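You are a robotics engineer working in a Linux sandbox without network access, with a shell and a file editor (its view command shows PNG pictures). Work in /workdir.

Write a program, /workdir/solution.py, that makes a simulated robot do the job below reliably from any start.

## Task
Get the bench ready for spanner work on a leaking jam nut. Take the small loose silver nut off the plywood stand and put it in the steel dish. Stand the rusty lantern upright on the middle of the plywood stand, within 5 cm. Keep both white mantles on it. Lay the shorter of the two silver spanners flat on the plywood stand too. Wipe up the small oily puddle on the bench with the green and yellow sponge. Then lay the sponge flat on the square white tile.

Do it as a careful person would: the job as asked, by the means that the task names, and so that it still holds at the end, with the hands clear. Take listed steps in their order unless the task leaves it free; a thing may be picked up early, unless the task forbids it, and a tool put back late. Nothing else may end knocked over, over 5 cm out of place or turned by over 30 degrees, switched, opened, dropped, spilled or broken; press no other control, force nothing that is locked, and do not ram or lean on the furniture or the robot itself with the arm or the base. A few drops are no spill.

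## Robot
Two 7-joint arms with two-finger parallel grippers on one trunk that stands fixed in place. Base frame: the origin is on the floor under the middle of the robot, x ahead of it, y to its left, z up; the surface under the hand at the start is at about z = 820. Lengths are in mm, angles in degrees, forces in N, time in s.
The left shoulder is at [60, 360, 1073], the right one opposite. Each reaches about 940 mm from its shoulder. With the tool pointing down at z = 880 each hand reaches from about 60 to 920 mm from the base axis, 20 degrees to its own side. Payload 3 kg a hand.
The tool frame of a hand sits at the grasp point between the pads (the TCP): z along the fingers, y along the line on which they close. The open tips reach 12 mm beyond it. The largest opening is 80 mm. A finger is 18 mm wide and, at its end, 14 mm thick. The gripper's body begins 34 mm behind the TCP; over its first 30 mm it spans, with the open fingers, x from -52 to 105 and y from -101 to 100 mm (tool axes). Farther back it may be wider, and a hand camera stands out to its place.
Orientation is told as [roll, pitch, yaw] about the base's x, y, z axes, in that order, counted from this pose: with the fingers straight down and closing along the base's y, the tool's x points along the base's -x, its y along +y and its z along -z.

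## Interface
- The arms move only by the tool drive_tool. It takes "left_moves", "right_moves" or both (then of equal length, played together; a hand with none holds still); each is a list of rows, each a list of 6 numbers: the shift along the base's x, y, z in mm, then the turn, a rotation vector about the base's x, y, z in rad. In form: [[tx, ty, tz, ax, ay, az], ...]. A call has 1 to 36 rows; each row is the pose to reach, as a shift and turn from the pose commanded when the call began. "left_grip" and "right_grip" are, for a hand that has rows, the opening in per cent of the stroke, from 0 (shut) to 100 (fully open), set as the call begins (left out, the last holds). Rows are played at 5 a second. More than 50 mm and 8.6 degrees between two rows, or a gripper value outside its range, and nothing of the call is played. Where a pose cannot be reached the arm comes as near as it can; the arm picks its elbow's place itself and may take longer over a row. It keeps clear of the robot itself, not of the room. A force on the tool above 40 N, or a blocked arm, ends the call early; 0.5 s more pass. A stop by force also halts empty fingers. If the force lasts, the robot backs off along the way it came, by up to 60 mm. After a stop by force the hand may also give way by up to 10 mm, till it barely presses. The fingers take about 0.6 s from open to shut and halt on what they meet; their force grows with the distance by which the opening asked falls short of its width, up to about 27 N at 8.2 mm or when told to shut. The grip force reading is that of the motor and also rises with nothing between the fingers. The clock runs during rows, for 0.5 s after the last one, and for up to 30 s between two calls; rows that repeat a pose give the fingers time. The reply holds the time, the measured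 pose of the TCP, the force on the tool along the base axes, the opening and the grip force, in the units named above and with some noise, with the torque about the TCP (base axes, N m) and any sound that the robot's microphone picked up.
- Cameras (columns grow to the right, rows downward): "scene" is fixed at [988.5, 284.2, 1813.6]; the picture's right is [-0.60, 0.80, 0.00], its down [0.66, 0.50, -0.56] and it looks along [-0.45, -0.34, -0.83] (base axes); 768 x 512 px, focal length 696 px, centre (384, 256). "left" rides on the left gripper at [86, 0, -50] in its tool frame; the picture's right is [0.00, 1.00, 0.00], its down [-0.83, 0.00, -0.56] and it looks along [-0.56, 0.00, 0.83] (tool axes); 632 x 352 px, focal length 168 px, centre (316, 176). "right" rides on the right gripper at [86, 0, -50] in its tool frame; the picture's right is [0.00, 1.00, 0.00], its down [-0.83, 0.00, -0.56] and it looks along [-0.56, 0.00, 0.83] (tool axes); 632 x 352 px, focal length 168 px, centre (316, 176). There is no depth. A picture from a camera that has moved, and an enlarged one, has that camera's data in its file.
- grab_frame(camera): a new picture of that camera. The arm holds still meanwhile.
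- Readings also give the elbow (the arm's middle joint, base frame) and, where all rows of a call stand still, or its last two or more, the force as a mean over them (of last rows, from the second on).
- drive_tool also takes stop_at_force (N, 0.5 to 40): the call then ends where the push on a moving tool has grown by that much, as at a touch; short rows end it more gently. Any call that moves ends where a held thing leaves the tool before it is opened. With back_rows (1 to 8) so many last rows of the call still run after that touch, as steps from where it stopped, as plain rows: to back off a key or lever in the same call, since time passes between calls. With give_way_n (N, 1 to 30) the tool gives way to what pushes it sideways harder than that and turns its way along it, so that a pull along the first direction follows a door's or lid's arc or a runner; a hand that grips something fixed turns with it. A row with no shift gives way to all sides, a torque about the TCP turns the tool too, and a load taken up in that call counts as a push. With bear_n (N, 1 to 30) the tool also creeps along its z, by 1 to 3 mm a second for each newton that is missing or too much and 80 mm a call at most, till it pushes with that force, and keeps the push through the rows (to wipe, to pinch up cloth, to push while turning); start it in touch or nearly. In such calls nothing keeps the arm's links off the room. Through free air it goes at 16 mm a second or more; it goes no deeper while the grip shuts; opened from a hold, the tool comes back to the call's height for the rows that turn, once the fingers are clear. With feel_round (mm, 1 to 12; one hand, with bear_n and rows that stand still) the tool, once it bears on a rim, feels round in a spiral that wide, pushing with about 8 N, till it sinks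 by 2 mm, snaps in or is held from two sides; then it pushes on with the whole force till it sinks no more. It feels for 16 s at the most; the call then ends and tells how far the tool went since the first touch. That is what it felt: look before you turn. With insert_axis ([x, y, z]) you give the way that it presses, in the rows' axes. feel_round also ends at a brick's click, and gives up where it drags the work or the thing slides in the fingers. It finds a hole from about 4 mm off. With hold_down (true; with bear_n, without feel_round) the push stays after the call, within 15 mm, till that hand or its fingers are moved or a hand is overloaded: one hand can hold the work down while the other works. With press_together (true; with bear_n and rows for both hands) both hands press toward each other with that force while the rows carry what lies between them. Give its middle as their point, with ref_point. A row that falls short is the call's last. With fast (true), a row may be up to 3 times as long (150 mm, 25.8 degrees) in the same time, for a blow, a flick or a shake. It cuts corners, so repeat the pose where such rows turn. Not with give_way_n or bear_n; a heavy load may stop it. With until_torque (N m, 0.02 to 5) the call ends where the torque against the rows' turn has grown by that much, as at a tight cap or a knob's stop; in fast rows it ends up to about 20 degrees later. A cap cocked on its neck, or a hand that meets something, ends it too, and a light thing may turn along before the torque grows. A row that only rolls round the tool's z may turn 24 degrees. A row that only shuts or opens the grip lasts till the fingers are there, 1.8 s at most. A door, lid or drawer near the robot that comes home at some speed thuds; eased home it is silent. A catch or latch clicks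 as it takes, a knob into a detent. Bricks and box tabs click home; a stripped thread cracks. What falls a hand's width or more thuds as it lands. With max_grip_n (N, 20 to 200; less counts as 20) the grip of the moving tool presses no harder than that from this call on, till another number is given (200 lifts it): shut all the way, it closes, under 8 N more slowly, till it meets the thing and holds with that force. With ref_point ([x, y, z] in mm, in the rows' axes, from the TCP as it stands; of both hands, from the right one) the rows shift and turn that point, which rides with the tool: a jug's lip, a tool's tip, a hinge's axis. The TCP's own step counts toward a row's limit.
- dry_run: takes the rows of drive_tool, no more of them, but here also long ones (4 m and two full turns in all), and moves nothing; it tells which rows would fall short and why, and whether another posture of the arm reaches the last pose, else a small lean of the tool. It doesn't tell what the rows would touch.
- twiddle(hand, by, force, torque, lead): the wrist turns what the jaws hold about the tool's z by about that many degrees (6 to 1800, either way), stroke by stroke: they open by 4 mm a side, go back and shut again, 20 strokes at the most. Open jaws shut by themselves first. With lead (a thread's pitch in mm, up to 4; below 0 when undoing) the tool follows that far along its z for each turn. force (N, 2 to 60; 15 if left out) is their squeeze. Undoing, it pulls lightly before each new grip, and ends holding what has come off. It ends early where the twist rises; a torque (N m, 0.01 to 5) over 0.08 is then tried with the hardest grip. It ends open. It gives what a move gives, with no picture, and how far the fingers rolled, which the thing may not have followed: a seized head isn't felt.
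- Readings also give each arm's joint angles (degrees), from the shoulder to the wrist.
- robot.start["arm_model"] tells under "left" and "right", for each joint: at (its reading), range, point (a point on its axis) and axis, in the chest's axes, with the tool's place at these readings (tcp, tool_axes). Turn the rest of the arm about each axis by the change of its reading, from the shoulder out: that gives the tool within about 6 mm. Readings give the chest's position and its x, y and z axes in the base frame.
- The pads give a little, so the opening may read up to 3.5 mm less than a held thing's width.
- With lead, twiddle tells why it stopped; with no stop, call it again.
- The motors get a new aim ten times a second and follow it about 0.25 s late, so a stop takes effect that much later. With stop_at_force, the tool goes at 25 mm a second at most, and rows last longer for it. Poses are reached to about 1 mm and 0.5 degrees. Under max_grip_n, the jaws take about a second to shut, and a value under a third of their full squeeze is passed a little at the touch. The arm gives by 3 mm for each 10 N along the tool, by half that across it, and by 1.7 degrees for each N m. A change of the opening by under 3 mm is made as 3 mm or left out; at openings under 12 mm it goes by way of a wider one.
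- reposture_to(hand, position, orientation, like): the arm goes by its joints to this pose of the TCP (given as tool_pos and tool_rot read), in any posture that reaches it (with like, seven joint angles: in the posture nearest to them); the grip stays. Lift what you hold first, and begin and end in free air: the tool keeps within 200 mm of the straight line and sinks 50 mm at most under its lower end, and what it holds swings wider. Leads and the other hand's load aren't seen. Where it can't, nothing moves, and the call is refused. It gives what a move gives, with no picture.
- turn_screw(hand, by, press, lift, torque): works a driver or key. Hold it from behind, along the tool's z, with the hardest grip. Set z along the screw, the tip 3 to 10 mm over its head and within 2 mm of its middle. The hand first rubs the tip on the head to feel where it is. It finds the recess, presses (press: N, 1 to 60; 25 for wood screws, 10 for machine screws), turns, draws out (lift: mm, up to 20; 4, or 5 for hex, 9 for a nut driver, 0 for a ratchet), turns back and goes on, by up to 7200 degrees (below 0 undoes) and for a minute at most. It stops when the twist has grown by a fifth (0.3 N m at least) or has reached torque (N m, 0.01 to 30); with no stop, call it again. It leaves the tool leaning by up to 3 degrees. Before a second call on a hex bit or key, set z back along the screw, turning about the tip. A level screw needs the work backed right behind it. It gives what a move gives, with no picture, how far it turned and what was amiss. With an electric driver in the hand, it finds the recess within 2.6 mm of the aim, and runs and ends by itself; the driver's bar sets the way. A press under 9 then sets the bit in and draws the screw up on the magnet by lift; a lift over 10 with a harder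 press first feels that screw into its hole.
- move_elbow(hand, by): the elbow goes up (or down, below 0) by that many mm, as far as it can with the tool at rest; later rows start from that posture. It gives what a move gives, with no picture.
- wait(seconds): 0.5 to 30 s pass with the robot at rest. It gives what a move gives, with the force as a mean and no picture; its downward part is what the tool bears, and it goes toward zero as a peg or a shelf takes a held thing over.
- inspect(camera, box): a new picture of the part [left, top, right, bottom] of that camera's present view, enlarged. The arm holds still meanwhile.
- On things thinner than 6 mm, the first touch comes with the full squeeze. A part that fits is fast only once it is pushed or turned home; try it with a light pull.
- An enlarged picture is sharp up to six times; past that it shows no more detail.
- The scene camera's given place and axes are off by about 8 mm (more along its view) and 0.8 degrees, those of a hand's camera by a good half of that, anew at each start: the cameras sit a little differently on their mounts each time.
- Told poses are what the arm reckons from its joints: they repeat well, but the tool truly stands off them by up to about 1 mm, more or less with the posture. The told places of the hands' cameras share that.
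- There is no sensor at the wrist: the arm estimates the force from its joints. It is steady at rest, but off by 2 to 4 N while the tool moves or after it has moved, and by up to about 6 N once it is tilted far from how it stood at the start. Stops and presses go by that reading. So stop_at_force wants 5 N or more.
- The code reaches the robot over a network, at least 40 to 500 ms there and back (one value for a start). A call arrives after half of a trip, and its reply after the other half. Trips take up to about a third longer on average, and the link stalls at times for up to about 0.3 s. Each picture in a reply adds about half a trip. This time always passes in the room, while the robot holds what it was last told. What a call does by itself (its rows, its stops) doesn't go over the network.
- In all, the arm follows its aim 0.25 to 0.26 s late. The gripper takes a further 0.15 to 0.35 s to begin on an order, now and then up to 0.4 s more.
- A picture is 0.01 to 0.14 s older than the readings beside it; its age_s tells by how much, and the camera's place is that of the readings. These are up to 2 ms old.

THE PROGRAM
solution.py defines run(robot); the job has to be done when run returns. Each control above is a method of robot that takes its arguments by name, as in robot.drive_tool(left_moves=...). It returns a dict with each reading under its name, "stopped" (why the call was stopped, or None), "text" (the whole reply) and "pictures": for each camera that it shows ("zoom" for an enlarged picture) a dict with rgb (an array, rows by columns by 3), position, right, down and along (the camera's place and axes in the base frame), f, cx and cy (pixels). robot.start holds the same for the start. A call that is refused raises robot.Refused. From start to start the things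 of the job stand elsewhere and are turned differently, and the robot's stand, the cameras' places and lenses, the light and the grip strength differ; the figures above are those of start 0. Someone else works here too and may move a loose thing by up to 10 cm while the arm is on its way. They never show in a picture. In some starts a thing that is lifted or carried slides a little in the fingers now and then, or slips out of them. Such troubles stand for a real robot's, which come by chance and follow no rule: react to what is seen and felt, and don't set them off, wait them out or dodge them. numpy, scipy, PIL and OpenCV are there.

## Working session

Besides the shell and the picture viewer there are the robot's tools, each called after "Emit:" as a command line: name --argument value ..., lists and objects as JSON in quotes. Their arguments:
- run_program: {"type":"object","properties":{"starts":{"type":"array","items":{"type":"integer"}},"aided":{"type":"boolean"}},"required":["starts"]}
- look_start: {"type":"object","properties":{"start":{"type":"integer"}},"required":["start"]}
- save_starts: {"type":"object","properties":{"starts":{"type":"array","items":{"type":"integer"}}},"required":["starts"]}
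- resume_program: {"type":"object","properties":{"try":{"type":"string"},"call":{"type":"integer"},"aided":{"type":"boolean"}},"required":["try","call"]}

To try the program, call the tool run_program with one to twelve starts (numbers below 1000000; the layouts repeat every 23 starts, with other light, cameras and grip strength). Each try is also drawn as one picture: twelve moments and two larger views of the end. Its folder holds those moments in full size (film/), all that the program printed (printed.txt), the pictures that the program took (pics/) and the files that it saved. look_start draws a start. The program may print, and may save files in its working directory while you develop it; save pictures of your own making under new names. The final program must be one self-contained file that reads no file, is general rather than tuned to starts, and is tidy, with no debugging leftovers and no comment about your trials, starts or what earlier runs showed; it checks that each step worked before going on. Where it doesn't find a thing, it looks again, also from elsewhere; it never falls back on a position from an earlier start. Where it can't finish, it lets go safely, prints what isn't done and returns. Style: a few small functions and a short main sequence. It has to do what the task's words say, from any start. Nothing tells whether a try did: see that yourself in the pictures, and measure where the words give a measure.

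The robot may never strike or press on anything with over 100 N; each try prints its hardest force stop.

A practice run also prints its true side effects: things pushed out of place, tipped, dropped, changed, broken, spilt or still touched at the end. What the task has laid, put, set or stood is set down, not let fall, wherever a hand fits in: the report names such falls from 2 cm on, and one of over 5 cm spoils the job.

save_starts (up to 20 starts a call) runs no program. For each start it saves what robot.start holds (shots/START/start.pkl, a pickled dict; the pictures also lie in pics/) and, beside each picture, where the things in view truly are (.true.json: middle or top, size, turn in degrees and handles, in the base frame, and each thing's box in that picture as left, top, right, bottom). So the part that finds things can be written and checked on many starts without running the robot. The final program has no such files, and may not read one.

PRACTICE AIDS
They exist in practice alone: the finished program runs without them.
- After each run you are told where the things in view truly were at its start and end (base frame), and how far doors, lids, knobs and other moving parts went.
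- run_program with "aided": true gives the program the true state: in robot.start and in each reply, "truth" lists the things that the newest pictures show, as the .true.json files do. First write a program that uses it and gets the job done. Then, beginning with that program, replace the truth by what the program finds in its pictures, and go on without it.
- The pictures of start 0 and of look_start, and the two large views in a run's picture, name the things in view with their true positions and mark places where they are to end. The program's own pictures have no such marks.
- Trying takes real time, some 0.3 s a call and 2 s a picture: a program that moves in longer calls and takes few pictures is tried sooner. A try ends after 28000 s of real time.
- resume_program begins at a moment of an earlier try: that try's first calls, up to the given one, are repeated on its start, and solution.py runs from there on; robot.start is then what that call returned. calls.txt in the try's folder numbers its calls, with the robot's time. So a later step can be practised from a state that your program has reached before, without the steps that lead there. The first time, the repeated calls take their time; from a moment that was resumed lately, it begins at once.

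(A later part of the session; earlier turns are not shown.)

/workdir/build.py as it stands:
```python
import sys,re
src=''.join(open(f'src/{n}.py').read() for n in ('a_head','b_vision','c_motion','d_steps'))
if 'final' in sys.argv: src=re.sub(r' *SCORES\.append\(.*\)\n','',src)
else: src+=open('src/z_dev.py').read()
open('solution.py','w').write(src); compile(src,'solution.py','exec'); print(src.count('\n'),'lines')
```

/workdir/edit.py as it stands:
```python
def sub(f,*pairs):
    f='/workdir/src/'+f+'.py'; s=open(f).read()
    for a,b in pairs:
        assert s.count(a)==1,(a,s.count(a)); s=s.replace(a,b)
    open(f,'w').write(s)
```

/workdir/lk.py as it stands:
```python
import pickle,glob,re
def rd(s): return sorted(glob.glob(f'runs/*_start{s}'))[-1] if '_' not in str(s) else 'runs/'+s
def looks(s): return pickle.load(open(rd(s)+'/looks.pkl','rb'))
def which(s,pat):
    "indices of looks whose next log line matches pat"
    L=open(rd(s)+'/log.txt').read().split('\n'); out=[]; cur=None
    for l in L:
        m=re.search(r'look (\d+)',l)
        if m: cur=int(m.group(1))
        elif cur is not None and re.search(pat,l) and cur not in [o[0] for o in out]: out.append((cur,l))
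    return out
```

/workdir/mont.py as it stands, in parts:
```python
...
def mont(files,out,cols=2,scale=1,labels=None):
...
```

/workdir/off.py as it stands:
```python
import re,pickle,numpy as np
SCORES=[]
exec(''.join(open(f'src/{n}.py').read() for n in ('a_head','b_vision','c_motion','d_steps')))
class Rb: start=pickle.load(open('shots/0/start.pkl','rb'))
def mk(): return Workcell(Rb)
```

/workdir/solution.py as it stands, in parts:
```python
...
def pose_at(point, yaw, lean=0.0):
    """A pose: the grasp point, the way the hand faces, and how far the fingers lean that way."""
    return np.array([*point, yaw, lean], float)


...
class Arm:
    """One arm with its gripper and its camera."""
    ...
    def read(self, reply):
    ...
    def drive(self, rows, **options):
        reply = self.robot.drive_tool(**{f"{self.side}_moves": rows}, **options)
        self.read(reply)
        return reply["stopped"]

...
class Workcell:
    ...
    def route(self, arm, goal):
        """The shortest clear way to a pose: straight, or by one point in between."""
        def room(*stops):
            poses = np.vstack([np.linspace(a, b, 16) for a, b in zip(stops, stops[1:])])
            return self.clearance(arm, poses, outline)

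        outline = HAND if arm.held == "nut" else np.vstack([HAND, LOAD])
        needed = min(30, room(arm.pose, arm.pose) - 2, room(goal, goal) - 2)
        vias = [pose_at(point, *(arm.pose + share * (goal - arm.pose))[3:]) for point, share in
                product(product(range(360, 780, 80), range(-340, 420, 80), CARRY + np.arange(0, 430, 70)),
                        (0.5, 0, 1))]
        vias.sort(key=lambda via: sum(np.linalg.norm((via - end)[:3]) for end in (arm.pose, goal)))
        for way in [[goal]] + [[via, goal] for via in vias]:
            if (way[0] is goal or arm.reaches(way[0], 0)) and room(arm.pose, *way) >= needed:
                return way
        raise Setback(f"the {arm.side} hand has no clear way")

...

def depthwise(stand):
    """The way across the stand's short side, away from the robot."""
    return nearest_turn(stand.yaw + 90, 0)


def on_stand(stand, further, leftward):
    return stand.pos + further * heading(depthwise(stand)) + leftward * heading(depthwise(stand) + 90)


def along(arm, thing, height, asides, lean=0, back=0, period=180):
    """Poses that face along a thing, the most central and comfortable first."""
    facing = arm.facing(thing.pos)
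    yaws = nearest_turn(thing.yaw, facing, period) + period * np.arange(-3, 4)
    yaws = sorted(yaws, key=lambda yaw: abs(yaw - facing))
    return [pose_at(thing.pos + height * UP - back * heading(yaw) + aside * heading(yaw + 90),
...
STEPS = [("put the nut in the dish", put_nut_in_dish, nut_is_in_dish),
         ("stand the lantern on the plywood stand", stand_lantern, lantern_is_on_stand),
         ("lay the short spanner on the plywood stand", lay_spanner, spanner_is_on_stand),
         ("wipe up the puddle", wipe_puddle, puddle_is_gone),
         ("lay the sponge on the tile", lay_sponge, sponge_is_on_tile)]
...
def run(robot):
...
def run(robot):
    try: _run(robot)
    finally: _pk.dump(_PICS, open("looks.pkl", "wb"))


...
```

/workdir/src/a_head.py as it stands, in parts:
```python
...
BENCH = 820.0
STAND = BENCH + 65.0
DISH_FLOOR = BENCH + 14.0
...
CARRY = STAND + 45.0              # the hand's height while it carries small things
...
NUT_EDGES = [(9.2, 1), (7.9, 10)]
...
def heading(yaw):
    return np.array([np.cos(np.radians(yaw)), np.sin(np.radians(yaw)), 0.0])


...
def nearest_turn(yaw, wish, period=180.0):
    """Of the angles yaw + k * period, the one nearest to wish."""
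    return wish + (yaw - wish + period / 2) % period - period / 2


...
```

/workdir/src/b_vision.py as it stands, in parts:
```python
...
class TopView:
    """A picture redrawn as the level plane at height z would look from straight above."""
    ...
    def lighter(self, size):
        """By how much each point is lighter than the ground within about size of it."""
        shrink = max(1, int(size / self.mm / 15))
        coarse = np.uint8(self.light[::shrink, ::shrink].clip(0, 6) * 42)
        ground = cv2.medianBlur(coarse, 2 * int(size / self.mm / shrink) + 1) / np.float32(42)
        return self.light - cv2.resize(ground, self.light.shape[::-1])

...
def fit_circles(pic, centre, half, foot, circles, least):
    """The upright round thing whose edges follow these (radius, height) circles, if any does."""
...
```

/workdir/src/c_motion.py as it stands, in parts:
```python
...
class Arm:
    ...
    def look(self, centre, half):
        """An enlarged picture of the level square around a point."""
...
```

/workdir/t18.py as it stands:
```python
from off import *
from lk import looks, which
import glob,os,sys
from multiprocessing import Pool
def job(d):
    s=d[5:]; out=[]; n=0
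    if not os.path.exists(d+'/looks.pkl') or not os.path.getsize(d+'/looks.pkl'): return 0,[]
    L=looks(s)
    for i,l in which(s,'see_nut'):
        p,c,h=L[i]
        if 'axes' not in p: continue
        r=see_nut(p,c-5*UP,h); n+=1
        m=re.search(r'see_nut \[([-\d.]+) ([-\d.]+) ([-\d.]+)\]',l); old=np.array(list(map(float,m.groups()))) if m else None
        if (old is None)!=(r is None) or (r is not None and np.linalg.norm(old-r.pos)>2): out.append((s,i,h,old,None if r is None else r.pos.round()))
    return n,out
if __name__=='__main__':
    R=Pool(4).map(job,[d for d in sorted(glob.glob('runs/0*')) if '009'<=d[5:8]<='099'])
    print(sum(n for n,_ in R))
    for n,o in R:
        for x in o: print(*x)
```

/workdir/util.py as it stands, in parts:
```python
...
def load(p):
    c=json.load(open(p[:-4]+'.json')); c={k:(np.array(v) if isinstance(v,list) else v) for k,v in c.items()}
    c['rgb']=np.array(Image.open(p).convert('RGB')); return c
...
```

```bash
cd /workdir; sed -n 14,32p runs/033_start301/log.txt | cut -c1-170; echo; grep -n "DROPPED\|SETBACK\|nut_is_in\|force on the tool [^c]" runs/033_start509/log.txt | cut -c1-200; echo; grep -n "DROPPED\|SETBACK\|see_nut \[" runs/033_start321/log.txt | cut -c1-140 | head -40
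```

```text
  11.8    see_nut [747.7 117.4 885.0] yaw 0.0 [] [0.52] 0.1s
  11.8   choose 21 [747.7 117.4 898.0 34.8 20.0] room 11
  19.0 r n18  [708.9 90.1 1029.7 34.8 19.8] op 80.0 gf 0.0 F [0.4 -0.4 0.3] el [292.0 -249.1 1274.1]  
  19.0   look 4 right [747.7 117.4 890.0] 60
  19.0    see_nut [747.5 120.5 885.0] yaw 0.0 [] [0.5] 0.1s
  19.0   choose 21 [747.5 120.5 898.0 35.0 20.0] room 11
  20.9 r n1  [707.5 92.7 1029.8 35.4 20.0] op 80.0 gf 0.0 F [0.2 0.1 0.1] el [293.1 -250.0 1274.0]  
  22.6 r n1 {'right_grip': 50.0} [707.6 92.6 1029.6 35.3 20.0] op 40.0 gf 0.0 F [0.1 0.1 0.2] el [293.1 -250.0 1274.0]  
  25.0 r n7  [736.5 113.0 935.2 34.8 20.2] op 40.0 gf 0.0 F [0.9 -1.3 -0.7] el [323.9 -221.9 1206.9]  
  29.8 r n21 {'stop_at_force': 6} [747.4 120.4 899.4 34.8 20.2] op 40.0 gf 0.0 F [0.1 0.9 1.5] el [333.0 -211.1 1173.0] stopped in row 19 (right hand): the force on the t
  30.9 r n1  [747.4 120.5 900.7 34.8 20.2] op 40.0 gf 0.0 F [0.3 0.5 -0.1] el [332.0 -211.0 1173.8]  
  32.6 r n1 {'right_grip': 0.0} [747.3 120.6 900.9 34.8 20.2] op 17.1 gf 32.8 F [0.8 0.7 0.7] el [332.0 -211.0 1173.8]  
  34.0 r n2  [743.4 117.7 913.0 34.8 19.8] op 17.1 gf 33.5 F [0.0 -0.8 -1.5] el [329.8 -214.0 1184.9]  
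  35.7 r n8  [688.5 52.7 913.3 30.5 15.2] op 0.0 gf 26.2 F [1.7 -0.2 0.9] el [302.9 -252.2 1263.1] stopped in row 5 (right hand): the held thing left the tool; the comman
  38.0 r n1 {'right_grip': 50.0} [688.4 52.9 913.4 30.5 15.2] op 40.0 gf 0.1 F [1.7 0.1 0.9] el [302.9 -252.2 1263.1]  
  40.3 r n7  [663.6 38.3 1019.2 30.5 15.2] op 40.0 gf 0.0 F [1.0 -0.1 -0.5] el [258.0 -275.0 1317.9]  
  40.3   choose 3 [447.0 -236.0 848.0 17.8 0.0] room 38
  43.8 r n13  [447.3 -236.6 988.4 18.0 -0.0] op 40.0 gf 0.0 F [0.5 1.3 -0.4] el [36.1 -340.9 1398.0]  
  43.8   look 5 right [447.0 -236.0 850.0] 110

31:  35.5 DROPPED at [639.2 -64.5 912.5 21.1 -0.4]
32:  35.5 SETBACK dropped on purpose
40:  40.6    nut_is_in_dish False [0.72] 7.7s
57:  63.2 DROPPED at [616.4 -98.1 913.0 21.9 0.2]
58:  63.2 SETBACK dropped on purpose
66:  68.0    nut_is_in_dish False [0.72] 6.9s
83:  98.0 SETBACK stopped in row 13 (right hand): the held thing left the tool; the commanded pose is now the measured one
92: 109.0    nut_is_in_dish False [0.73] 14.0s
115: 130.0 r n1 {'right_grip': 0.0} [552.1 -116.6 834.3 26.3 -0.1] op 15.4 gf 29.9 F [2.4 -1.1 -0.1] el [259.1 -317.2 1329.0] stopped in row 1 (right hand): the force on the tool passed its limit at 4
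121: 137.6 DROPPED at [517.5 -200.5 889.4 6.6 0.1]
122: 137.6 SETBACK dropped on purpose
130: 141.5    nut_is_in_dish False [0.73] 6.0s
182: 180.0 SETBACK stopped in row 5 (right hand): the held thing left the tool; the commanded pose is now the measured one
191: 184.6    nut_is_in_dish False [0.73] 4.7s
198: 189.0 SETBACK no pose in reach leaves the hand room
205: 193.5    nut_is_in_dish False [0.72] 8.9s
212: 197.9 SETBACK no pose in reach leaves the hand room
219: 202.4    nut_is_in_dish False [0.73] 8.0s
226: 206.8 SETBACK no pose in reach leaves the hand room
233: 211.2    nut_is_in_dish False [0.73] 8.2s

14:   8.5    see_nut [786.2 55.4 885.0] yaw 0.0 [] [0.55] 0.1s
18:  13.6    see_nut [787.9 53.0 885.0] yaw 0.0 [] [0.58] 0.1s
28:  27.7 DROPPED at [614.5 -190.8 912.7 3.0 7.3]
29:  27.7 SETBACK dropped on purpose
41:  36.7    see_nut [609.8 -189.7 885.0] yaw 0.0 [] [0.54] 0.1s
45:  40.1    see_nut [610.1 -192.3 885.0] yaw 0.0 [] [0.59] 0.1s
54:  52.2 DROPPED at [603.7 -201.5 912.5 14.8 -0.4]
55:  52.2 SETBACK dropped on purpose
75:  61.1    see_nut [601.7 -319.5 820.0] yaw 0.0 [] [0.22 0.42] 0.1s
86:  70.4    see_nut [601.4 -322.1 820.0] yaw 0.0 [] [0.21 0.2  0.2  0.38] 0.2s
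142:  92.7    see_nut [601.2 -321.6 820.0] yaw 0.0 [] [0.21 0.19 0.19 0.39] 0.2s
174: 106.7    see_nut [601.8 -319.5 820.0] yaw 0.0 [] [0.22 0.42] 0.1s
191: 116.2    see_nut [601.6 -319.3 820.0] yaw 0.0 [] [0.22 0.43] 0.1s
204: 125.4    see_nut [506.5 -106.8 820.0] yaw 0.0 [] [0.43] 0.1s
205: 125.4 SETBACK the nut can't be made out from close by
241: 138.7    see_nut [602.2 -323.3 820.0] yaw 0.0 [] [0.2  0.19 0.21 0.22 0.4 ] 0.2s
252: 147.1    see_nut [602.3 -323.0 820.0] yaw 0.0 [] [0.22 0.38] 0.1s
273: 155.5    see_nut [721.5 335.4 820.0] yaw 0.0 [] [0.21] 0.2s
274: 155.5 SETBACK no pose in reach leaves the hand room
317: 174.5    see_nut [601.0 -321.6 820.0] yaw 0.0 [] [0.2  0.2  0.38] 0.1s
366: 190.2    see_nut [602.3 -323.3 820.0] yaw 0.0 [] [0.19 0.22 0.21 0.21 0.39] 0.2s
377: 198.9    see_nut [601.0 -322.0 820.0] yaw 0.0 [] [0.19 0.2  0.37] 0.1s
424: 215.6    see_nut [601.6 -319.7 820.0] yaw 0.0 [] [0.22 0.44] 0.1s
456: 229.7    see_nut [601.7 -319.4 820.0] yaw 0.0 [] [0.22 0.45] 0.1s
482: 242.4    see_nut [601.4 -321.3 820.0] yaw 0.0 [] [0.22 0.2  0.2  0.37] 0.2s
483: 242.4 SETBACK the nut can't be made out from close by
502: 251.1    see_nut [601.9 -319.6 820.0] yaw 0.0 [] [0.22 0.42] 0.1s
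513: 260.1    see_nut [600.8 -322.1 820.0] yaw 0.0 [] [0.22 0.2  0.2  0.37] 0.2s
549: 273.2    see_nut [661.4 308.9 820.0] yaw 0.0 [] [0.2] 0.2s
550: 273.2 SETBACK no pose in reach leaves the hand room
588: 288.3    see_nut [660.7 308.7 820.0] yaw 0.0 [] [] 0.2s
589: 288.3 SETBACK no pose in reach leaves the hand room
638: 307.5    see_nut [602.0 -319.6 820.0] yaw 0.0 [] [0.24 0.4 ] 0.1s
670: 321.4    see_nut [601.3 -319.8 820.0] yaw 0.0 [] [0.21 0.44] 0.1s
687: 330.5    see_nut [601.9 -319.6 820.0] yaw 0.0 [] [0.24 0.42] 0.1s
738: 349.4    see_nut [660.6 308.6 820.0] yaw 0.0 [] [0.2] 0.3s
739: 349.4 SETBACK no pose in reach leaves the hand room
```

```bash
cd /workdir && sed -n 108,118p runs/033_start509/log.txt | cut -c1-200; sed -n 176,200p runs/033_start509/log.txt | cut -c1-170; echo; sed -n 74,90p runs/033_start321/log.txt | cut -c1-150; cat mont.py
```

```text
 120.1 r n14  [551.2 -118.1 972.8 26.3 -0.1] op 40.1 gf 0.1 F [1.6 -0.3 -0.8] el [174.9 -321.8 1375.9]  
 120.1   look 22 right [550.8 -117.6 825.0] 60
 120.1    see_nut [552.1 -117.1 820.0] yaw 0.0 [] [0.6] 0.1s
 120.1   choose 136 [552.1 -117.1 833.0 26.3 0.0] room 19
 122.8 r n7  [552.5 -117.2 872.5 26.3 0.2] op 40.1 gf 0.2 F [1.1 -0.8 -0.9] el [235.0 -321.0 1346.1]  
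 127.7 r n21 {'stop_at_force': 6} [552.0 -116.7 832.8 26.3 0.2] op 40.1 gf 0.0 F [1.8 -0.8 -0.4] el [258.9 -317.2 1328.0] stopped in row 21 (right hand): the force on the tool changed by as much as wa
 128.7 r n1  [552.3 -116.7 833.8 26.2 0.3] op 40.1 gf 0.0 F [1.6 -0.8 -1.1] el [258.1 -316.9 1329.0]  
 130.0 r n1 {'right_grip': 0.0} [552.1 -116.6 834.3 26.3 -0.1] op 15.4 gf 29.9 F [2.4 -1.1 -0.1] el [259.1 -317.2 1329.0] stopped in row 1 (right hand): the force on the tool passed its limit at 40 N 
 132.5 r n9  [552.4 -116.5 913.0 26.3 -0.1] op 15.4 gf 29.7 F [1.3 -1.1 -2.8] el [211.0 -323.0 1360.2]  
 134.2 r n5  [522.6 -188.3 912.5 6.5 0.1] op 15.4 gf 30.4 F [1.8 0.8 -0.5] el [167.9 -333.1 1380.2]  
 135.6 r n3  [522.6 -188.0 888.9 6.6 0.1] op 15.4 gf 29.7 F [2.0 -0.6 0.7] el [186.1 -332.9 1372.8]  
 171.1 r n1  [517.9 -200.6 836.6 5.9 -23.8] op 40.3 gf 0.0 F [2.6 0.9 -1.1] el [261.1 -331.0 1329.0]  
 172.4 r n1 {'right_grip': 0.0} [517.9 -200.6 836.6 5.9 -23.8] op 14.9 gf 30.3 F [2.6 0.9 -1.1] el [261.1 -331.0 1329.0]  
 174.9 r n9  [551.0 -197.0 913.5 5.9 -23.9] op 14.9 gf 30.2 F [2.3 0.4 -1.8] el [244.0 -333.0 1341.9]  
 176.8 r n6  [548.2 -201.5 912.7 6.6 -0.1] op 14.9 gf 29.9 F [2.0 -1.0 -0.9] el [184.1 -333.1 1374.2]  
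 178.2 r n3  [547.1 -201.7 888.0 6.2 0.3] op 14.9 gf 30.5 F [2.8 -1.1 0.6] el [199.2 -333.0 1367.0]  
 180.0 r n5  [471.7 -312.9 887.8 6.5 -0.3] op 0.0 gf 21.8 F [1.1 -0.4 -0.4] el [128.9 -348.9 1392.1] stopped in row 5 (right hand): the held thing left the tool; the comm
 180.0 SETBACK stopped in row 5 (right hand): the held thing left the tool; the commanded pose is now the measured one
 181.5 r n1 {'right_grip': 50.0} [471.8 -313.0 888.0 6.5 -0.3] op 40.1 gf 0.0 F [1.3 -0.3 -0.4] el [128.9 -348.9 1392.1]  
 183.6 r n7  [472.0 -312.9 997.8 6.5 -0.3] op 40.1 gf 0.2 F [2.7 -0.3 -2.4] el [44.9 -344.0 1399.0]  
 183.6   choose 3 [471.5 -313.1 848.0 6.5 0.0] room 38
 184.6 r n1  [472.1 -313.2 988.1 6.5 0.1] op 40.1 gf 0.0 F [2.7 -0.1 -0.6] el [48.9 -344.0 1399.1]  
 184.6   look 43 right [471.5 -313.1 850.0] 110
 184.6    see_dish [471.8 -312.8 820.0] yaw 0.0 [] [0.73] 0.1s
 184.6   choose 3 [471.8 -312.8 848.0 6.5 0.0] room 38
 184.6   look 44 right [471.8 -312.8 848.0] 70
 184.6    nut_is_in_dish False [0.73] 4.7s
 184.6   choose 3 [471.8 -312.8 848.0 6.5 0.0] room 38
 189.0 r n14  [400.0 -150.1 1329.9 0.2 -0.1] op 40.1 gf 0.1 F [0.6 -1.0 -2.4] el [-13.0 -334.0 1390.0]  
 189.0   look 45 right [748.0 31.0 890.0] 210
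 189.0    see_nut None [] 0.2s
 189.0   look 46 right [337.5 -400.0 825.0] 180.0
 189.0    see_nut [447.7 -329.6 820.0] yaw 0.0 [] [] 0.1s
 189.0 SETBACK no pose in reach leaves the hand room
 189.0   choose 3 [471.8 -312.8 848.0 6.5 0.0] room 38
 193.5 r n14  [471.9 -312.4 987.9 6.3 -0.1] op 40.1 gf 0.1 F [1.1 0.7 -0.5] el [49.9 -343.9 1399.0]  

  61.1   look 15 right [562.5 -400.0 825.0] 180.0
  61.1    see_nut [601.7 -319.5 820.0] yaw 0.0 [] [0.22 0.42] 0.1s
  61.1   choose 136 [601.7 -319.5 833.0 4.3 0.0] room 21
  66.5 r n16  [601.6 -320.8 973.3 4.4 -0.1] op 40.6 gf 0.0 F [-1.8 -0.4 1.5] el [176.9 -357.9 1377.9]  
  66.5   look 16 right [601.7 -319.5 825.0] 60
  66.5    see_nut None [0.38] 0.1s
  66.5   look 17 right [601.7 -319.5 825.0] 180
  66.5    see_nut None [0.37] 0.2s
  70.4 r n14  [519.8 -108.8 1289.8 -0.1 15.0] op 40.6 gf 0.1 F [-0.5 -1.0 0.6] el [47.9 -326.0 1397.9]  
  70.4   look 18 right [698.0 -17.0 890.0] 210
  70.4    see_nut None [] 0.3s
  70.4   look 19 right [650.0 -364.0 825.0] 176.0
  70.4    see_nut [601.4 -322.1 820.0] yaw 0.0 [] [0.21 0.2  0.2  0.38] 0.2s
  70.4   choose 136 [601.4 -322.1 833.0 4.0 0.0] room 23
  74.6 r n14  [601.6 -323.2 972.9 3.8 0.1] op 40.6 gf 0.0 F [-0.4 0.6 0.9] el [176.0 -358.2 1378.1]  
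  74.6   look 20 right [601.4 -322.1 825.0] 60
  74.6    see_nut None [0.37] 0.1s
import sys
from PIL import Image, ImageDraw
def mont(files,out,cols=2,scale=1,labels=None):
    ims=[Image.open(f).convert('RGB') if isinstance(f,str) else Image.fromarray(f) for f in files]
    ims=[i.resize((int(i.width*scale),int(i.height*scale)),Image.LANCZOS) for i in ims]
    w=max(i.width for i in ims);h=max(i.height for i in ims)
    rows=(len(ims)+cols-1)//cols
    M=Image.new('RGB',(w*cols,h*rows))
    for k,i in enumerate(ims):
        ImageDraw.Draw(i).text((4,4),str(labels[k] if labels else (files[k][-40:] if isinstance(files[k],str) else k)),fill=(255,255,0))
        M.paste(i,((k%cols)*w,(k//cols)*h))
    M.save(out)
if __name__=='__main__':
    mont(sys.argv[4:],sys.argv[1],int(sys.argv[2]),float(sys.argv[3]))
```

```bash
cd /workdir && python - <<'E'
from lk import looks
from mont import mont
A=looks('033_start509');B=looks('033_start321')
mont([A[44][0]['rgb'],A[43][0]['rgb'],B[16][0]['rgb'],B[17][0]['rgb']],'v.png',2,1,['509 dish','509 dish wide','321 close','321 wide'])
E
```

```text
(no output)
```

View /workdir/v.png

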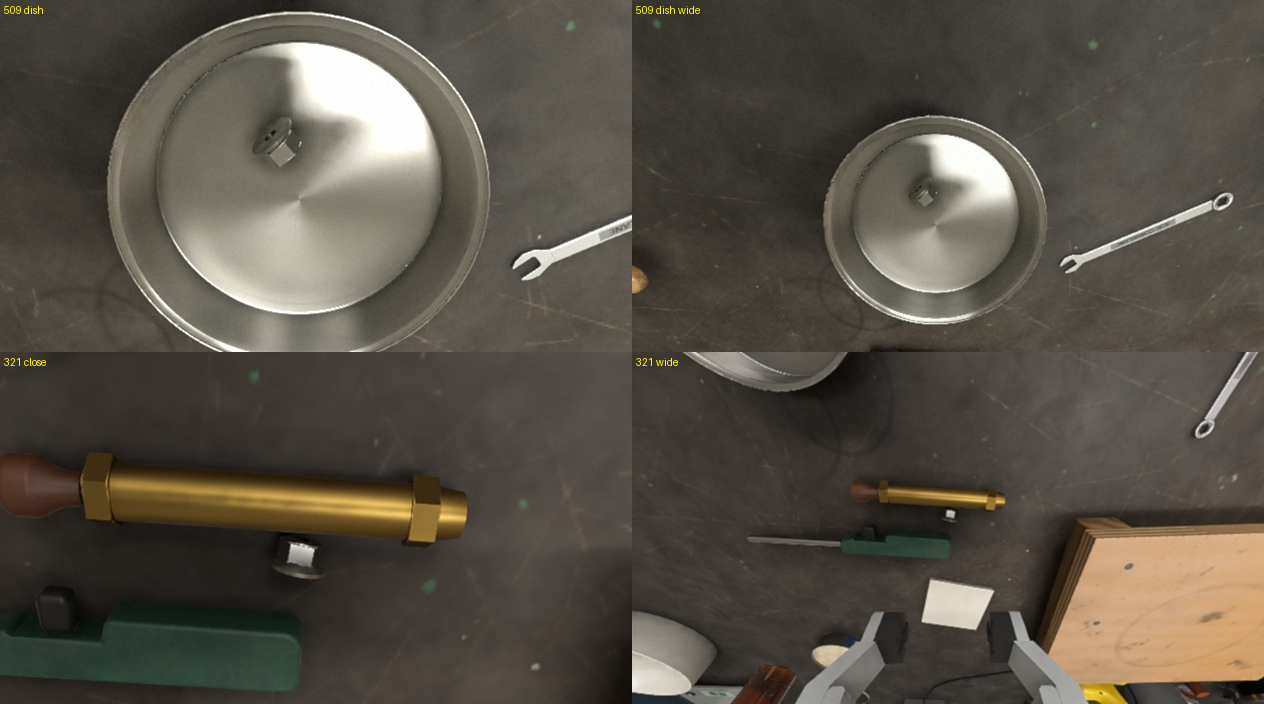

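```bash
cd /workdir && cat > t23.py <<'E'
from off import *
from lk import looks
import glob,os
from multiprocessing import Pool
def job(d):
    if not os.path.exists(d+'/looks.pkl') or not os.path.getsize(d+'/looks.pkl'): return []
    L=looks(d[5:]); out=[]; cur=None
    for l in open(d+'/log.txt'):
        m=re.search(r'look (\d+)',l)
        if m: cur=int(m.group(1))
        m=re.search(r'nut_is_in_dish (True|False)',l)
        if m:
            p,c,h=L[cur]
            if 'axes' not in p or h!=70: continue
            out.append((d[5:],cur,m.group(1),p,c))
    return out
if __name__=='__main__':
    R=sum(Pool(4).map(job,[d for d in sorted(glob.glob('runs/0*')) if d[5:8]>='009']),[])
    pickle.dump(R,open('dish_all.pkl','wb')); print(len(R))
E
python t23.py; cat > t24.py <<'E'
from off import *
R=pickle.load(open('dish_all.pkl','rb'))
rows=[]
for s,i,t,p,c in R:
    v=TopView(p,c,70,DISH_FLOOR+5); a=v.mm**2; ins=v.radius<55
    l6=v.lighter(6); l4=v.lighter(4)
    rows.append((s,i,t,((l6<-0.25)&ins).sum()*a,((abs(l6)>0.15)&ins).sum()*a,((abs(l6)>0.1)&ins).sum()*a,((abs(l4)>0.12)&ins).sum()*a,((l6<-0.15)&ins).sum()*a))
for t in ('True','False'):
    A=np.array([r[3:] for r in rows if r[2]==t and not (t=='False' and r[0]=='033_start509' and r[1]>=44)])
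    print(t,len(A)); print(np.percentile(A,(0,5,50,95,100),axis=0).round())
for r in rows:
    if r[0]=='033_start509' and r[1]>=44: print(r[:3],np.round(r[3:]))
E
python t24.py
```

```text
234
True 73
[[ 35. 127. 272.  82. 100.]
 [ 46. 215. 331. 192. 129.]
 [ 90. 268. 411. 256. 164.]
 [113. 332. 474. 294. 198.]
 [124. 346. 489. 312. 202.]]
False 157
[[  0.   0.  22.   3.   0.]
 [  0.   2.  29.   6.   0.]
 [  0.  50. 124.  24.  14.]
 [  8. 108. 203.  55.  39.]
 [ 11. 116. 215.  60.  46.]]
('033_start509', 44, 'False') [ 25. 241. 416. 136. 132.]
('033_start509', 48, 'False') [ 25. 243. 405. 134. 134.]
('033_start509', 52, 'False') [ 25. 243. 414. 143. 133.]
('033_start509', 56, 'False') [ 25. 257. 436. 143. 138.]
```

```bash
cd /workdir && cat > t24.py <<'E'
from off import *
R=pickle.load(open('dish_all.pkl','rb'))
rows=[]
for s,i,t,p,c in R:
    v=TopView(p,c,70,DISH_FLOOR+5); a=v.mm**2
    l6=v.lighter(6)
    if s=='033_start509' and i>=44: t='True'
    rows.append((s,i,t,*[((l6<-th)&(v.radius<r)).sum()*a for r in (55,57,59) for th in (0.15,0.18)]))
for t in ('True','False'):
    A=np.array([r[3:] for r in rows if r[2]==t])
    print(t,len(A)); print(np.percentile(A,(0,5,50,95,100),axis=0).round())
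E
python t24.py
```

```text
True 77
[[100.  73. 105.  76. 105.  76.]
 [129.  90. 129.  91. 130.  94.]
 [164. 134. 170. 138. 174. 141.]
 [198. 163. 208. 170. 214. 176.]
 [202. 170. 213. 181. 220. 186.]]
False 157
[[ 0.  0.  0.  0.  0.  0.]
 [ 0.  0.  0.  0.  0.  0.]
 [14.  7. 21. 14. 27. 18.]
 [39. 26. 51. 35. 59. 43.]
 [46. 27. 59. 40. 69. 53.]]
```

```bash
cd /workdir && python - <<'E'
from edit import sub
sub('d_steps',("((view.lighter(6) < -0.25) & (view.radius < 55)).sum() * view.mm ** 2 > 30","((view.lighter(6) < -0.15) & (view.radius < 55)).sum() * view.mm ** 2 > 65"))
sub('b_vision',("""            # On the bench, the busier its surroundings, the more like a nut it has to look.
            least = 0.33 if foot == STAND else np.interp(plain, (0.3, 0.55, 0.72), (0.58, 0.43, 0.33))
            nut = fit_circles(pic, patch.pos, 25, foot, NUT_EDGES, least)
""","""            # In a search of the bench, the busier the ground, the more like a nut it has to look.
            least = np.interp(plain, (0.3, 0.55, 0.72), (0.58, 0.43, 0.33))
            nut = fit_circles(pic, patch.pos, 25, foot, NUT_EDGES,
                              least if foot == BENCH and half > 100 else 0.33)
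"""))
E
timeout 560 python t18.py | grep -v "020_start13\|^01[89]"
```

```text
1393
020_start12 14 180.0 [ 227.2 -167.   820. ] None
020_start15 8 210 None [ 613. -157.  820.]
020_start15 10 180.0 [ 228.7 -165.2  820. ] None
020_start17 13 180.0 [ 224.4 -160.6  820. ] None
030_start500 21 210 [ 615.9 -197.5  820. ] None
030_start500 123 210 None [ 616. -197.  820.]
030_start509 157 184.0 None [659. 370. 820.]
031_start321 49 60 None [ 615. -197.  820.]
031_start321 50 180 None [ 615. -196.  820.]
031_start321 59 60 None [ 615. -196.  820.]
031_start321 60 180 None [ 615. -196.  820.]
033_start321 16 60 None [ 599. -325.  820.]
033_start321 20 60 None [ 599. -325.  820.]
033_start321 45 60 None [ 599. -325.  820.]
033_start321 59 60 None [ 599. -325.  820.]
033_start321 66 60 None [ 598. -325.  820.]
033_start321 86 60 None [ 598. -325.  820.]
033_start321 90 60 None [ 598. -325.  820.]
033_start321 117 60 None [ 599. -325.  820.]
033_start321 139 60 None [ 599. -325.  820.]
033_start321 143 60 None [ 599. -324.  820.]
033_start321 164 60 None [ 599. -324.  820.]
033_start321 178 60 None [ 598. -325.  820.]
033_start321 196 60 None [ 600. -325.  820.]
033_start321 200 60 None [ 598. -325.  820.]
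033_start321 253 60 None [ 598. -324.  820.]
033_start321 267 60 None [ 598. -325.  820.]
033_start321 274 60 None [ 599. -324.  820.]
```

```bash
cd /workdir && awk 'NR>=20 && NR<=40' runs/033_start321/calls.txt | cut -c1-140; ls shots | tr '\n' ' ' | cut -c1-900; ls runs/033_start321
```

```text
20 29.7 s drive_tool
21 32.5 s drive_tool
22 32.5 s inspect
23 32.8 s inspect
24 36.7 s drive_tool
25 36.7 s inspect
26 40.1 s drive_tool
27 40.1 s inspect
28 42.2 s drive_tool
29 47.2 s drive_tool
30 48.0 s drive_tool
31 49.3 s drive_tool
32 50.3 s drive_tool
33 51.2 s drive_tool
34 52.2 s drive_tool
35 54.1 s drive_tool
36 56.9 s drive_tool
37 57.0 s inspect
38 57.3 s inspect
39 61.1 s drive_tool
40 61.2 s inspect
0 1 10 11 12 13 14 15 16 17 18 19 2 20 21 22 23 24 25 26 27 28 29 3 30 301 31 32 33 34 35 36 37 38 39 4 5 500 501 502 503 504 505 506 507 508 509 510 511 512 513 514 515 516 517 518 519 520 521 522 523 524 525 526 527 528 529 530 531 532 533 534 535 536 537 538 539 540 541 542 543 544 545 546 547 548 549 550 551 552 553 554 555 556 557 558 559 560 561 562 563 564 565 566 567 568 569 570 571 572 573 574 575 576 577 578 579 580 581 582 583 584 585 586 587 588 589 590 591 592 593 594 595 596 597 598 6 7 8 9 
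calls.txt
film
film.png
log.txt
looks.pkl
pics
printed.txt
solution.py
```

Emit:
save_starts --starts '[321]'

```text
shots/321: start.pkl, pics/000_scene.true.json, pics/000_right.true.json, pics/000_left.true.json
```

```bash
cd /workdir && cat > mkresume.py <<'E'
# python mkresume.py START : dev build that can be resumed (camera calibration of that start baked in)
import sys,subprocess,pickle,base64,zlib
subprocess.run(['python','build.py'])
st=pickle.load(open(f'shots/{sys.argv[1]}/start.pkl','rb'))
st={k:v for k,v in st.items() if k!='truth'}; st['pictures']={k:v for k,v in st['pictures'].items() if k!='scene'}
blob=base64.b85encode(zlib.compress(pickle.dumps(st))).decode()
open('solution.py','a').write(f'''
import base64 as _b, zlib as _z
_ST = _pk.loads(_z.decompress(_b.b85decode({blob!r})))
_ai = Arm.__init__
def _ai2(self, robot, side):
    class R: start = _ST
    _ai(self, R, side); self.robot = robot; self.read(robot.start)
Arm.__init__ = _ai2
STEPS[:] = STEPS[:1]
''')
E
python mkresume.py 321; ls -la solution.py
```

```text
1001 lines
-rw-r--r-- 1 agent agent 982744 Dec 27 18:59 solution.py
```

Emit:
resume_program --try "033_start321" --call 36 --aided true

```text
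start 321: the program ran to its end; ended at 103 s after 36 calls; force stops 0; side effects: sponge was laid on the spill, not wiped over it; picture: runs/035_start321/film.png
truly, at the start (base frame, mm): hood nut middle [787.0, 53.0, 890.0], turned -164.0 degrees; steel parts dish middle [435.0, -440.0, 841.0], turned 109.0 degrees; pressure lantern middle [440.0, 200.0, 987.0], turned -90.0 degrees; plywood work stand top [700.0, -19.0, 885.0], turned -84.0 degrees; five-sixteenths spanner middle [448.0, -107.0, 822.0], turned -180.0 degrees; sponge middle [311.0, -24.0, 836.0]; glue drip tile middle [745.0, -307.0, 823.0], turned -99.0 degrees; right mantle holder middle [451.0, 179.0, 1047.0], turned to 0.0 degrees (shut 0.0, open 8.0); left mantle holder middle [451.0, 222.0, 1047.0], turned to 0.0 degrees (shut 0.0, open 8.0); lantern mantle middle [451.0, 181.0, 1023.0], turned -90.0 degrees; lantern mantle middle [451.0, 224.0, 1024.0], turned -90.0 degrees; looped generator tube middle [430.0, 196.0, 1004.0], turned -90.0 degrees; lantern bail middle [470.0, 158.0, 938.0], turned to -0.0 degrees (shut 0.0, open 160.0); fuel valve wheel middle [454.0, 124.0, 924.0], turned to 0.0 degrees (shut 0.0, open 180.0); filler cap middle [363.0, 197.0, 903.0], turned -90.0 degrees
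truly, at the end (base frame, mm): hood nut middle [436.0, -440.0, 842.0], turned -90.0 degrees; steel parts dish middle [435.0, -440.0, 841.0], turned 109.0 degrees; pressure lantern middle [440.0, 200.0, 987.0], turned -90.0 degrees; plywood work stand top [700.0, -19.0, 885.0], turned -84.0 degrees; five-sixteenths spanner middle [448.0, -107.0, 822.0], turned -180.0 degrees; sponge middle [311.0, -24.0, 836.0]; glue drip tile middle [745.0, -307.0, 823.0], turned -99.0 degrees; left mantle holder middle [451.0, 222.0, 1047.0], turned to 0.0 degrees (shut 0.0, open 8.0); lantern mantle middle [451.0, 224.0, 1024.0], turned -90.0 degrees; right mantle holder middle [451.0, 179.0, 1047.0], turned to 0.0 degrees (shut 0.0, open 8.0); looped generator tube middle [430.0, 196.0, 1004.0], turned -90.0 degrees; lantern mantle middle [451.0, 181.0, 1023.0], turned -90.0 degrees
truly, parts that move: right mantle holder turns from 0 (shut) to 8 (open) degrees: 0 at the start, 0 to 0 on the way, 0 at the end; left mantle holder turns from 0 (shut) to 8 (open) degrees: 0 at the start, 0 to 0 on the way, 0 at the end; lantern bail turns from 0 (shut) to 160 (open) degrees: -0 at the start, -0 to -0 on the way, -0 at the end; fuel valve wheel turns from 0 (shut) to 180 (open) degrees: 0 at the start, 0 to 0 on the way, 0 at the end; cable tie tail turns from 0 (shut) to -80 (open) degrees: -0 at the start, -0 to -0 on the way, -0 at the end; glue gun trigger turns from 0 (shut) to 16 (open) degrees: -0 at the start, -0 to -0 on the way, -0 at the end; stove case handle turns from 0 (shut) to 90 (open) degrees: -0 at the start, -0 to -0 on the way, -0 at the end; pump plunger slides from 0 (shut) to 90 (open) mm: 0 at the start, 0 to 0 on the way, 0 at the end
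The job is done.
```

```bash
cd /workdir && python build.py final && awk 'length>100 {print FILENAME": "FNR": "length}' src/a_head.py src/b_vision.py src/c_motion.py src/d_steps.py; grep -n "SCORES\|open(\|truth" solution.py; python -m pyflakes solution.py 2>&1 | head; python - <<'E'
import ast,re,collections
src=open('/workdir/solution.py').read(); t=ast.parse(src)
names=[n.name for n in ast.walk(t) if isinstance(n,(ast.FunctionDef,ast.ClassDef))]+[x.id for n in t.body if isinstance(n,ast.Assign) for x in n.targets if isinstance(x,ast.Name)]
print([n for n in names if len(re.findall(r'\b'+n+r'\b',src))<2])
print(sorted([(n.end_lineno-n.lineno+1,n.name) for n in ast.walk(t) if isinstance(n,ast.FunctionDef)])[::-1][:12], len([n for n in ast.walk(t) if isinstance(n,ast.FunctionDef)]))
E
for f in a_head b_vision c_motion d_steps; do awk 'length>100' src/$f.py; done
```

```text
956 lines
src/c_motion.py: 113: 101
src/c_motion.py: 226: 101
src/c_motion.py: 254: 106
src/d_steps.py: 9: 102
src/d_steps.py: 267: 103
python3.13: No module named pyflakes
[]
[(22, 'see_nut'), (21, 'wipe_puddle'), (21, 'fit_box'), (21, 'calibrate'), (19, 'approach'), (18, 'stand_lantern'), (18, '__init__'), (17, 'put_nut_in_dish'), (17, 'fit_circles'), (16, 'route'), (16, 'clearance'), (15, 'take')] 98
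            stopped = self.drive(np.hstack([part[:, :3] - self.pose[:3], turns]).tolist(), **options)
            behind = stand._replace(pos=stand.pos + (stand.size[1] + 55) * heading(depthwise(stand)))
                product(product(range(360, 780, 80), range(-340, 420, 80), CARRY + np.arange(0, 430, 70)),
    return stand.pos + further * heading(depthwise(stand)) + leftward * heading(depthwise(stand) + 90)
    undone = [step[0] for step in to_do] + ["keep both mantles on the lantern"] * (not cell.mantles_on)
```

```bash
cd /workdir && python - <<'E'
from edit import sub
sub('c_motion',
("""            stopped = self.drive(np.hstack([part[:, :3] - self.pose[:3], turns]).tolist(), **options)
""","""            shifts = part[:, :3] - self.pose[:3]
            stopped = self.drive(np.hstack([shifts, turns]).tolist(), **options)
"""),
("""            behind = stand._replace(pos=stand.pos + (stand.size[1] + 55) * heading(depthwise(stand)))
""","""            behind = stand._replace(pos=on_stand(stand, stand.size[1] + 55, 0))
"""),
("""        vias = [pose_at(point, *(arm.pose + share * (goal - arm.pose))[3:]) for point, share in
                product(product(range(360, 780, 80), range(-340, 420, 80), CARRY + np.arange(0, 430, 70)),
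                        (0.5, 0, 1))]
""","""        grid = product(range(360, 780, 80), range(-340, 420, 80), CARRY + np.arange(0, 430, 70))
        vias = [pose_at(point, *(arm.pose + share * (goal - arm.pose))[3:])
                for point, share in product(grid, (0.5, 0, 1))]
"""))
sub('d_steps',
('''def depthwise(stand):
    """The way across the stand's short side, away from the robot."""
    return nearest_turn(stand.yaw + 90, 0)


def on_stand(stand, further, leftward):
    return stand.pos + further * heading(depthwise(stand)) + leftward * heading(depthwise(stand) + 90)


''',''),
('''    undone = [step[0] for step in to_do] + ["keep both mantles on the lantern"] * (not cell.mantles_on)
''','''    undone = [words for words, _, _ in to_do]
    if not cell.mantles_on:
        undone.append("keep both mantles on the lantern")
'''))
s=open('src/a_head.py').read()
s=s.rstrip('\n')+'''


def depthwise(stand):
    """The way across the stand's short side, away from the robot."""
    return nearest_turn(stand.yaw + 90, 0)


def on_stand(stand, further, leftward):
    way = depthwise(stand)
    return stand.pos + further * heading(way) + leftward * heading(way + 90)


'''
open('src/a_head.py','w').write(s)
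E
python build.py final && awk 'length>100' solution.py; sed -n 60,85p solution.py; grep -n -B4 -A4 "^# -----" solution.py | head -70; rm -rf src_035; cp -r src src_035; md5sum solution.py
```

```text
960 lines
def apart(a, b):
    return float(np.hypot(*(a[:2] - b[:2])))


def outside(box, points):
    """How far points lie outside a thing's rectangle in plan (below 0: inside)."""
    axes = np.array([heading(box.yaw), heading(box.yaw + 90)])
    return (np.abs((points - box.pos) @ axes.T) - np.array(box.size) / 2).max(-1)


def depthwise(stand):
    """The way across the stand's short side, away from the robot."""
    return nearest_turn(stand.yaw + 90, 0)


def on_stand(stand, further, leftward):
    way = depthwise(stand)
    return stand.pos + further * heading(way) + leftward * heading(way + 90)


# ---------------------------------------------------------------- seeing

def project(pic, points):
    """Picture columns and rows of points; far outside the picture for points behind the lens."""
    ray = points - pic["position"]
    scale = pic["f"] / np.maximum(ray @ pic["along"], 1e-3)
76-    way = depthwise(stand)
77-    return stand.pos + further * heading(way) + leftward * heading(way + 90)
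78-
79-
80:# ---------------------------------------------------------------- seeing
81-
82-def project(pic, points):
83-    """Picture columns and rows of points; far outside the picture for points behind the lens."""
84-    ray = points - pic["position"]
--
359-    "sponge": Kind(see_sponge, 32, 90, reach=80, hold=40, widths=(24, 64)),
360-}
361-
362-
363:# ---------------------------------------------------------------- moving
364-
365-DOWN = np.diag([-1.0, 1.0, -1.0])
366-HOVER = 140.0                     # how far the hand stands back from a thing to look at it
367-
--
696-                arm.move(backed(arm.pose, 100), step=25)
697-            arm.swing_elbow(inward=False)
698-
699-
700:# ---------------------------------------------------------------- the job
701-
702-def along(arm, thing, height, asides, lean=0, back=0, period=180):
703-    """Poses that face along a thing, the most central and comfortable first."""
704-    facing = arm.facing(thing.pos)
1dea2d70a426743e7b5915a827bbeb8b  solution.py
```

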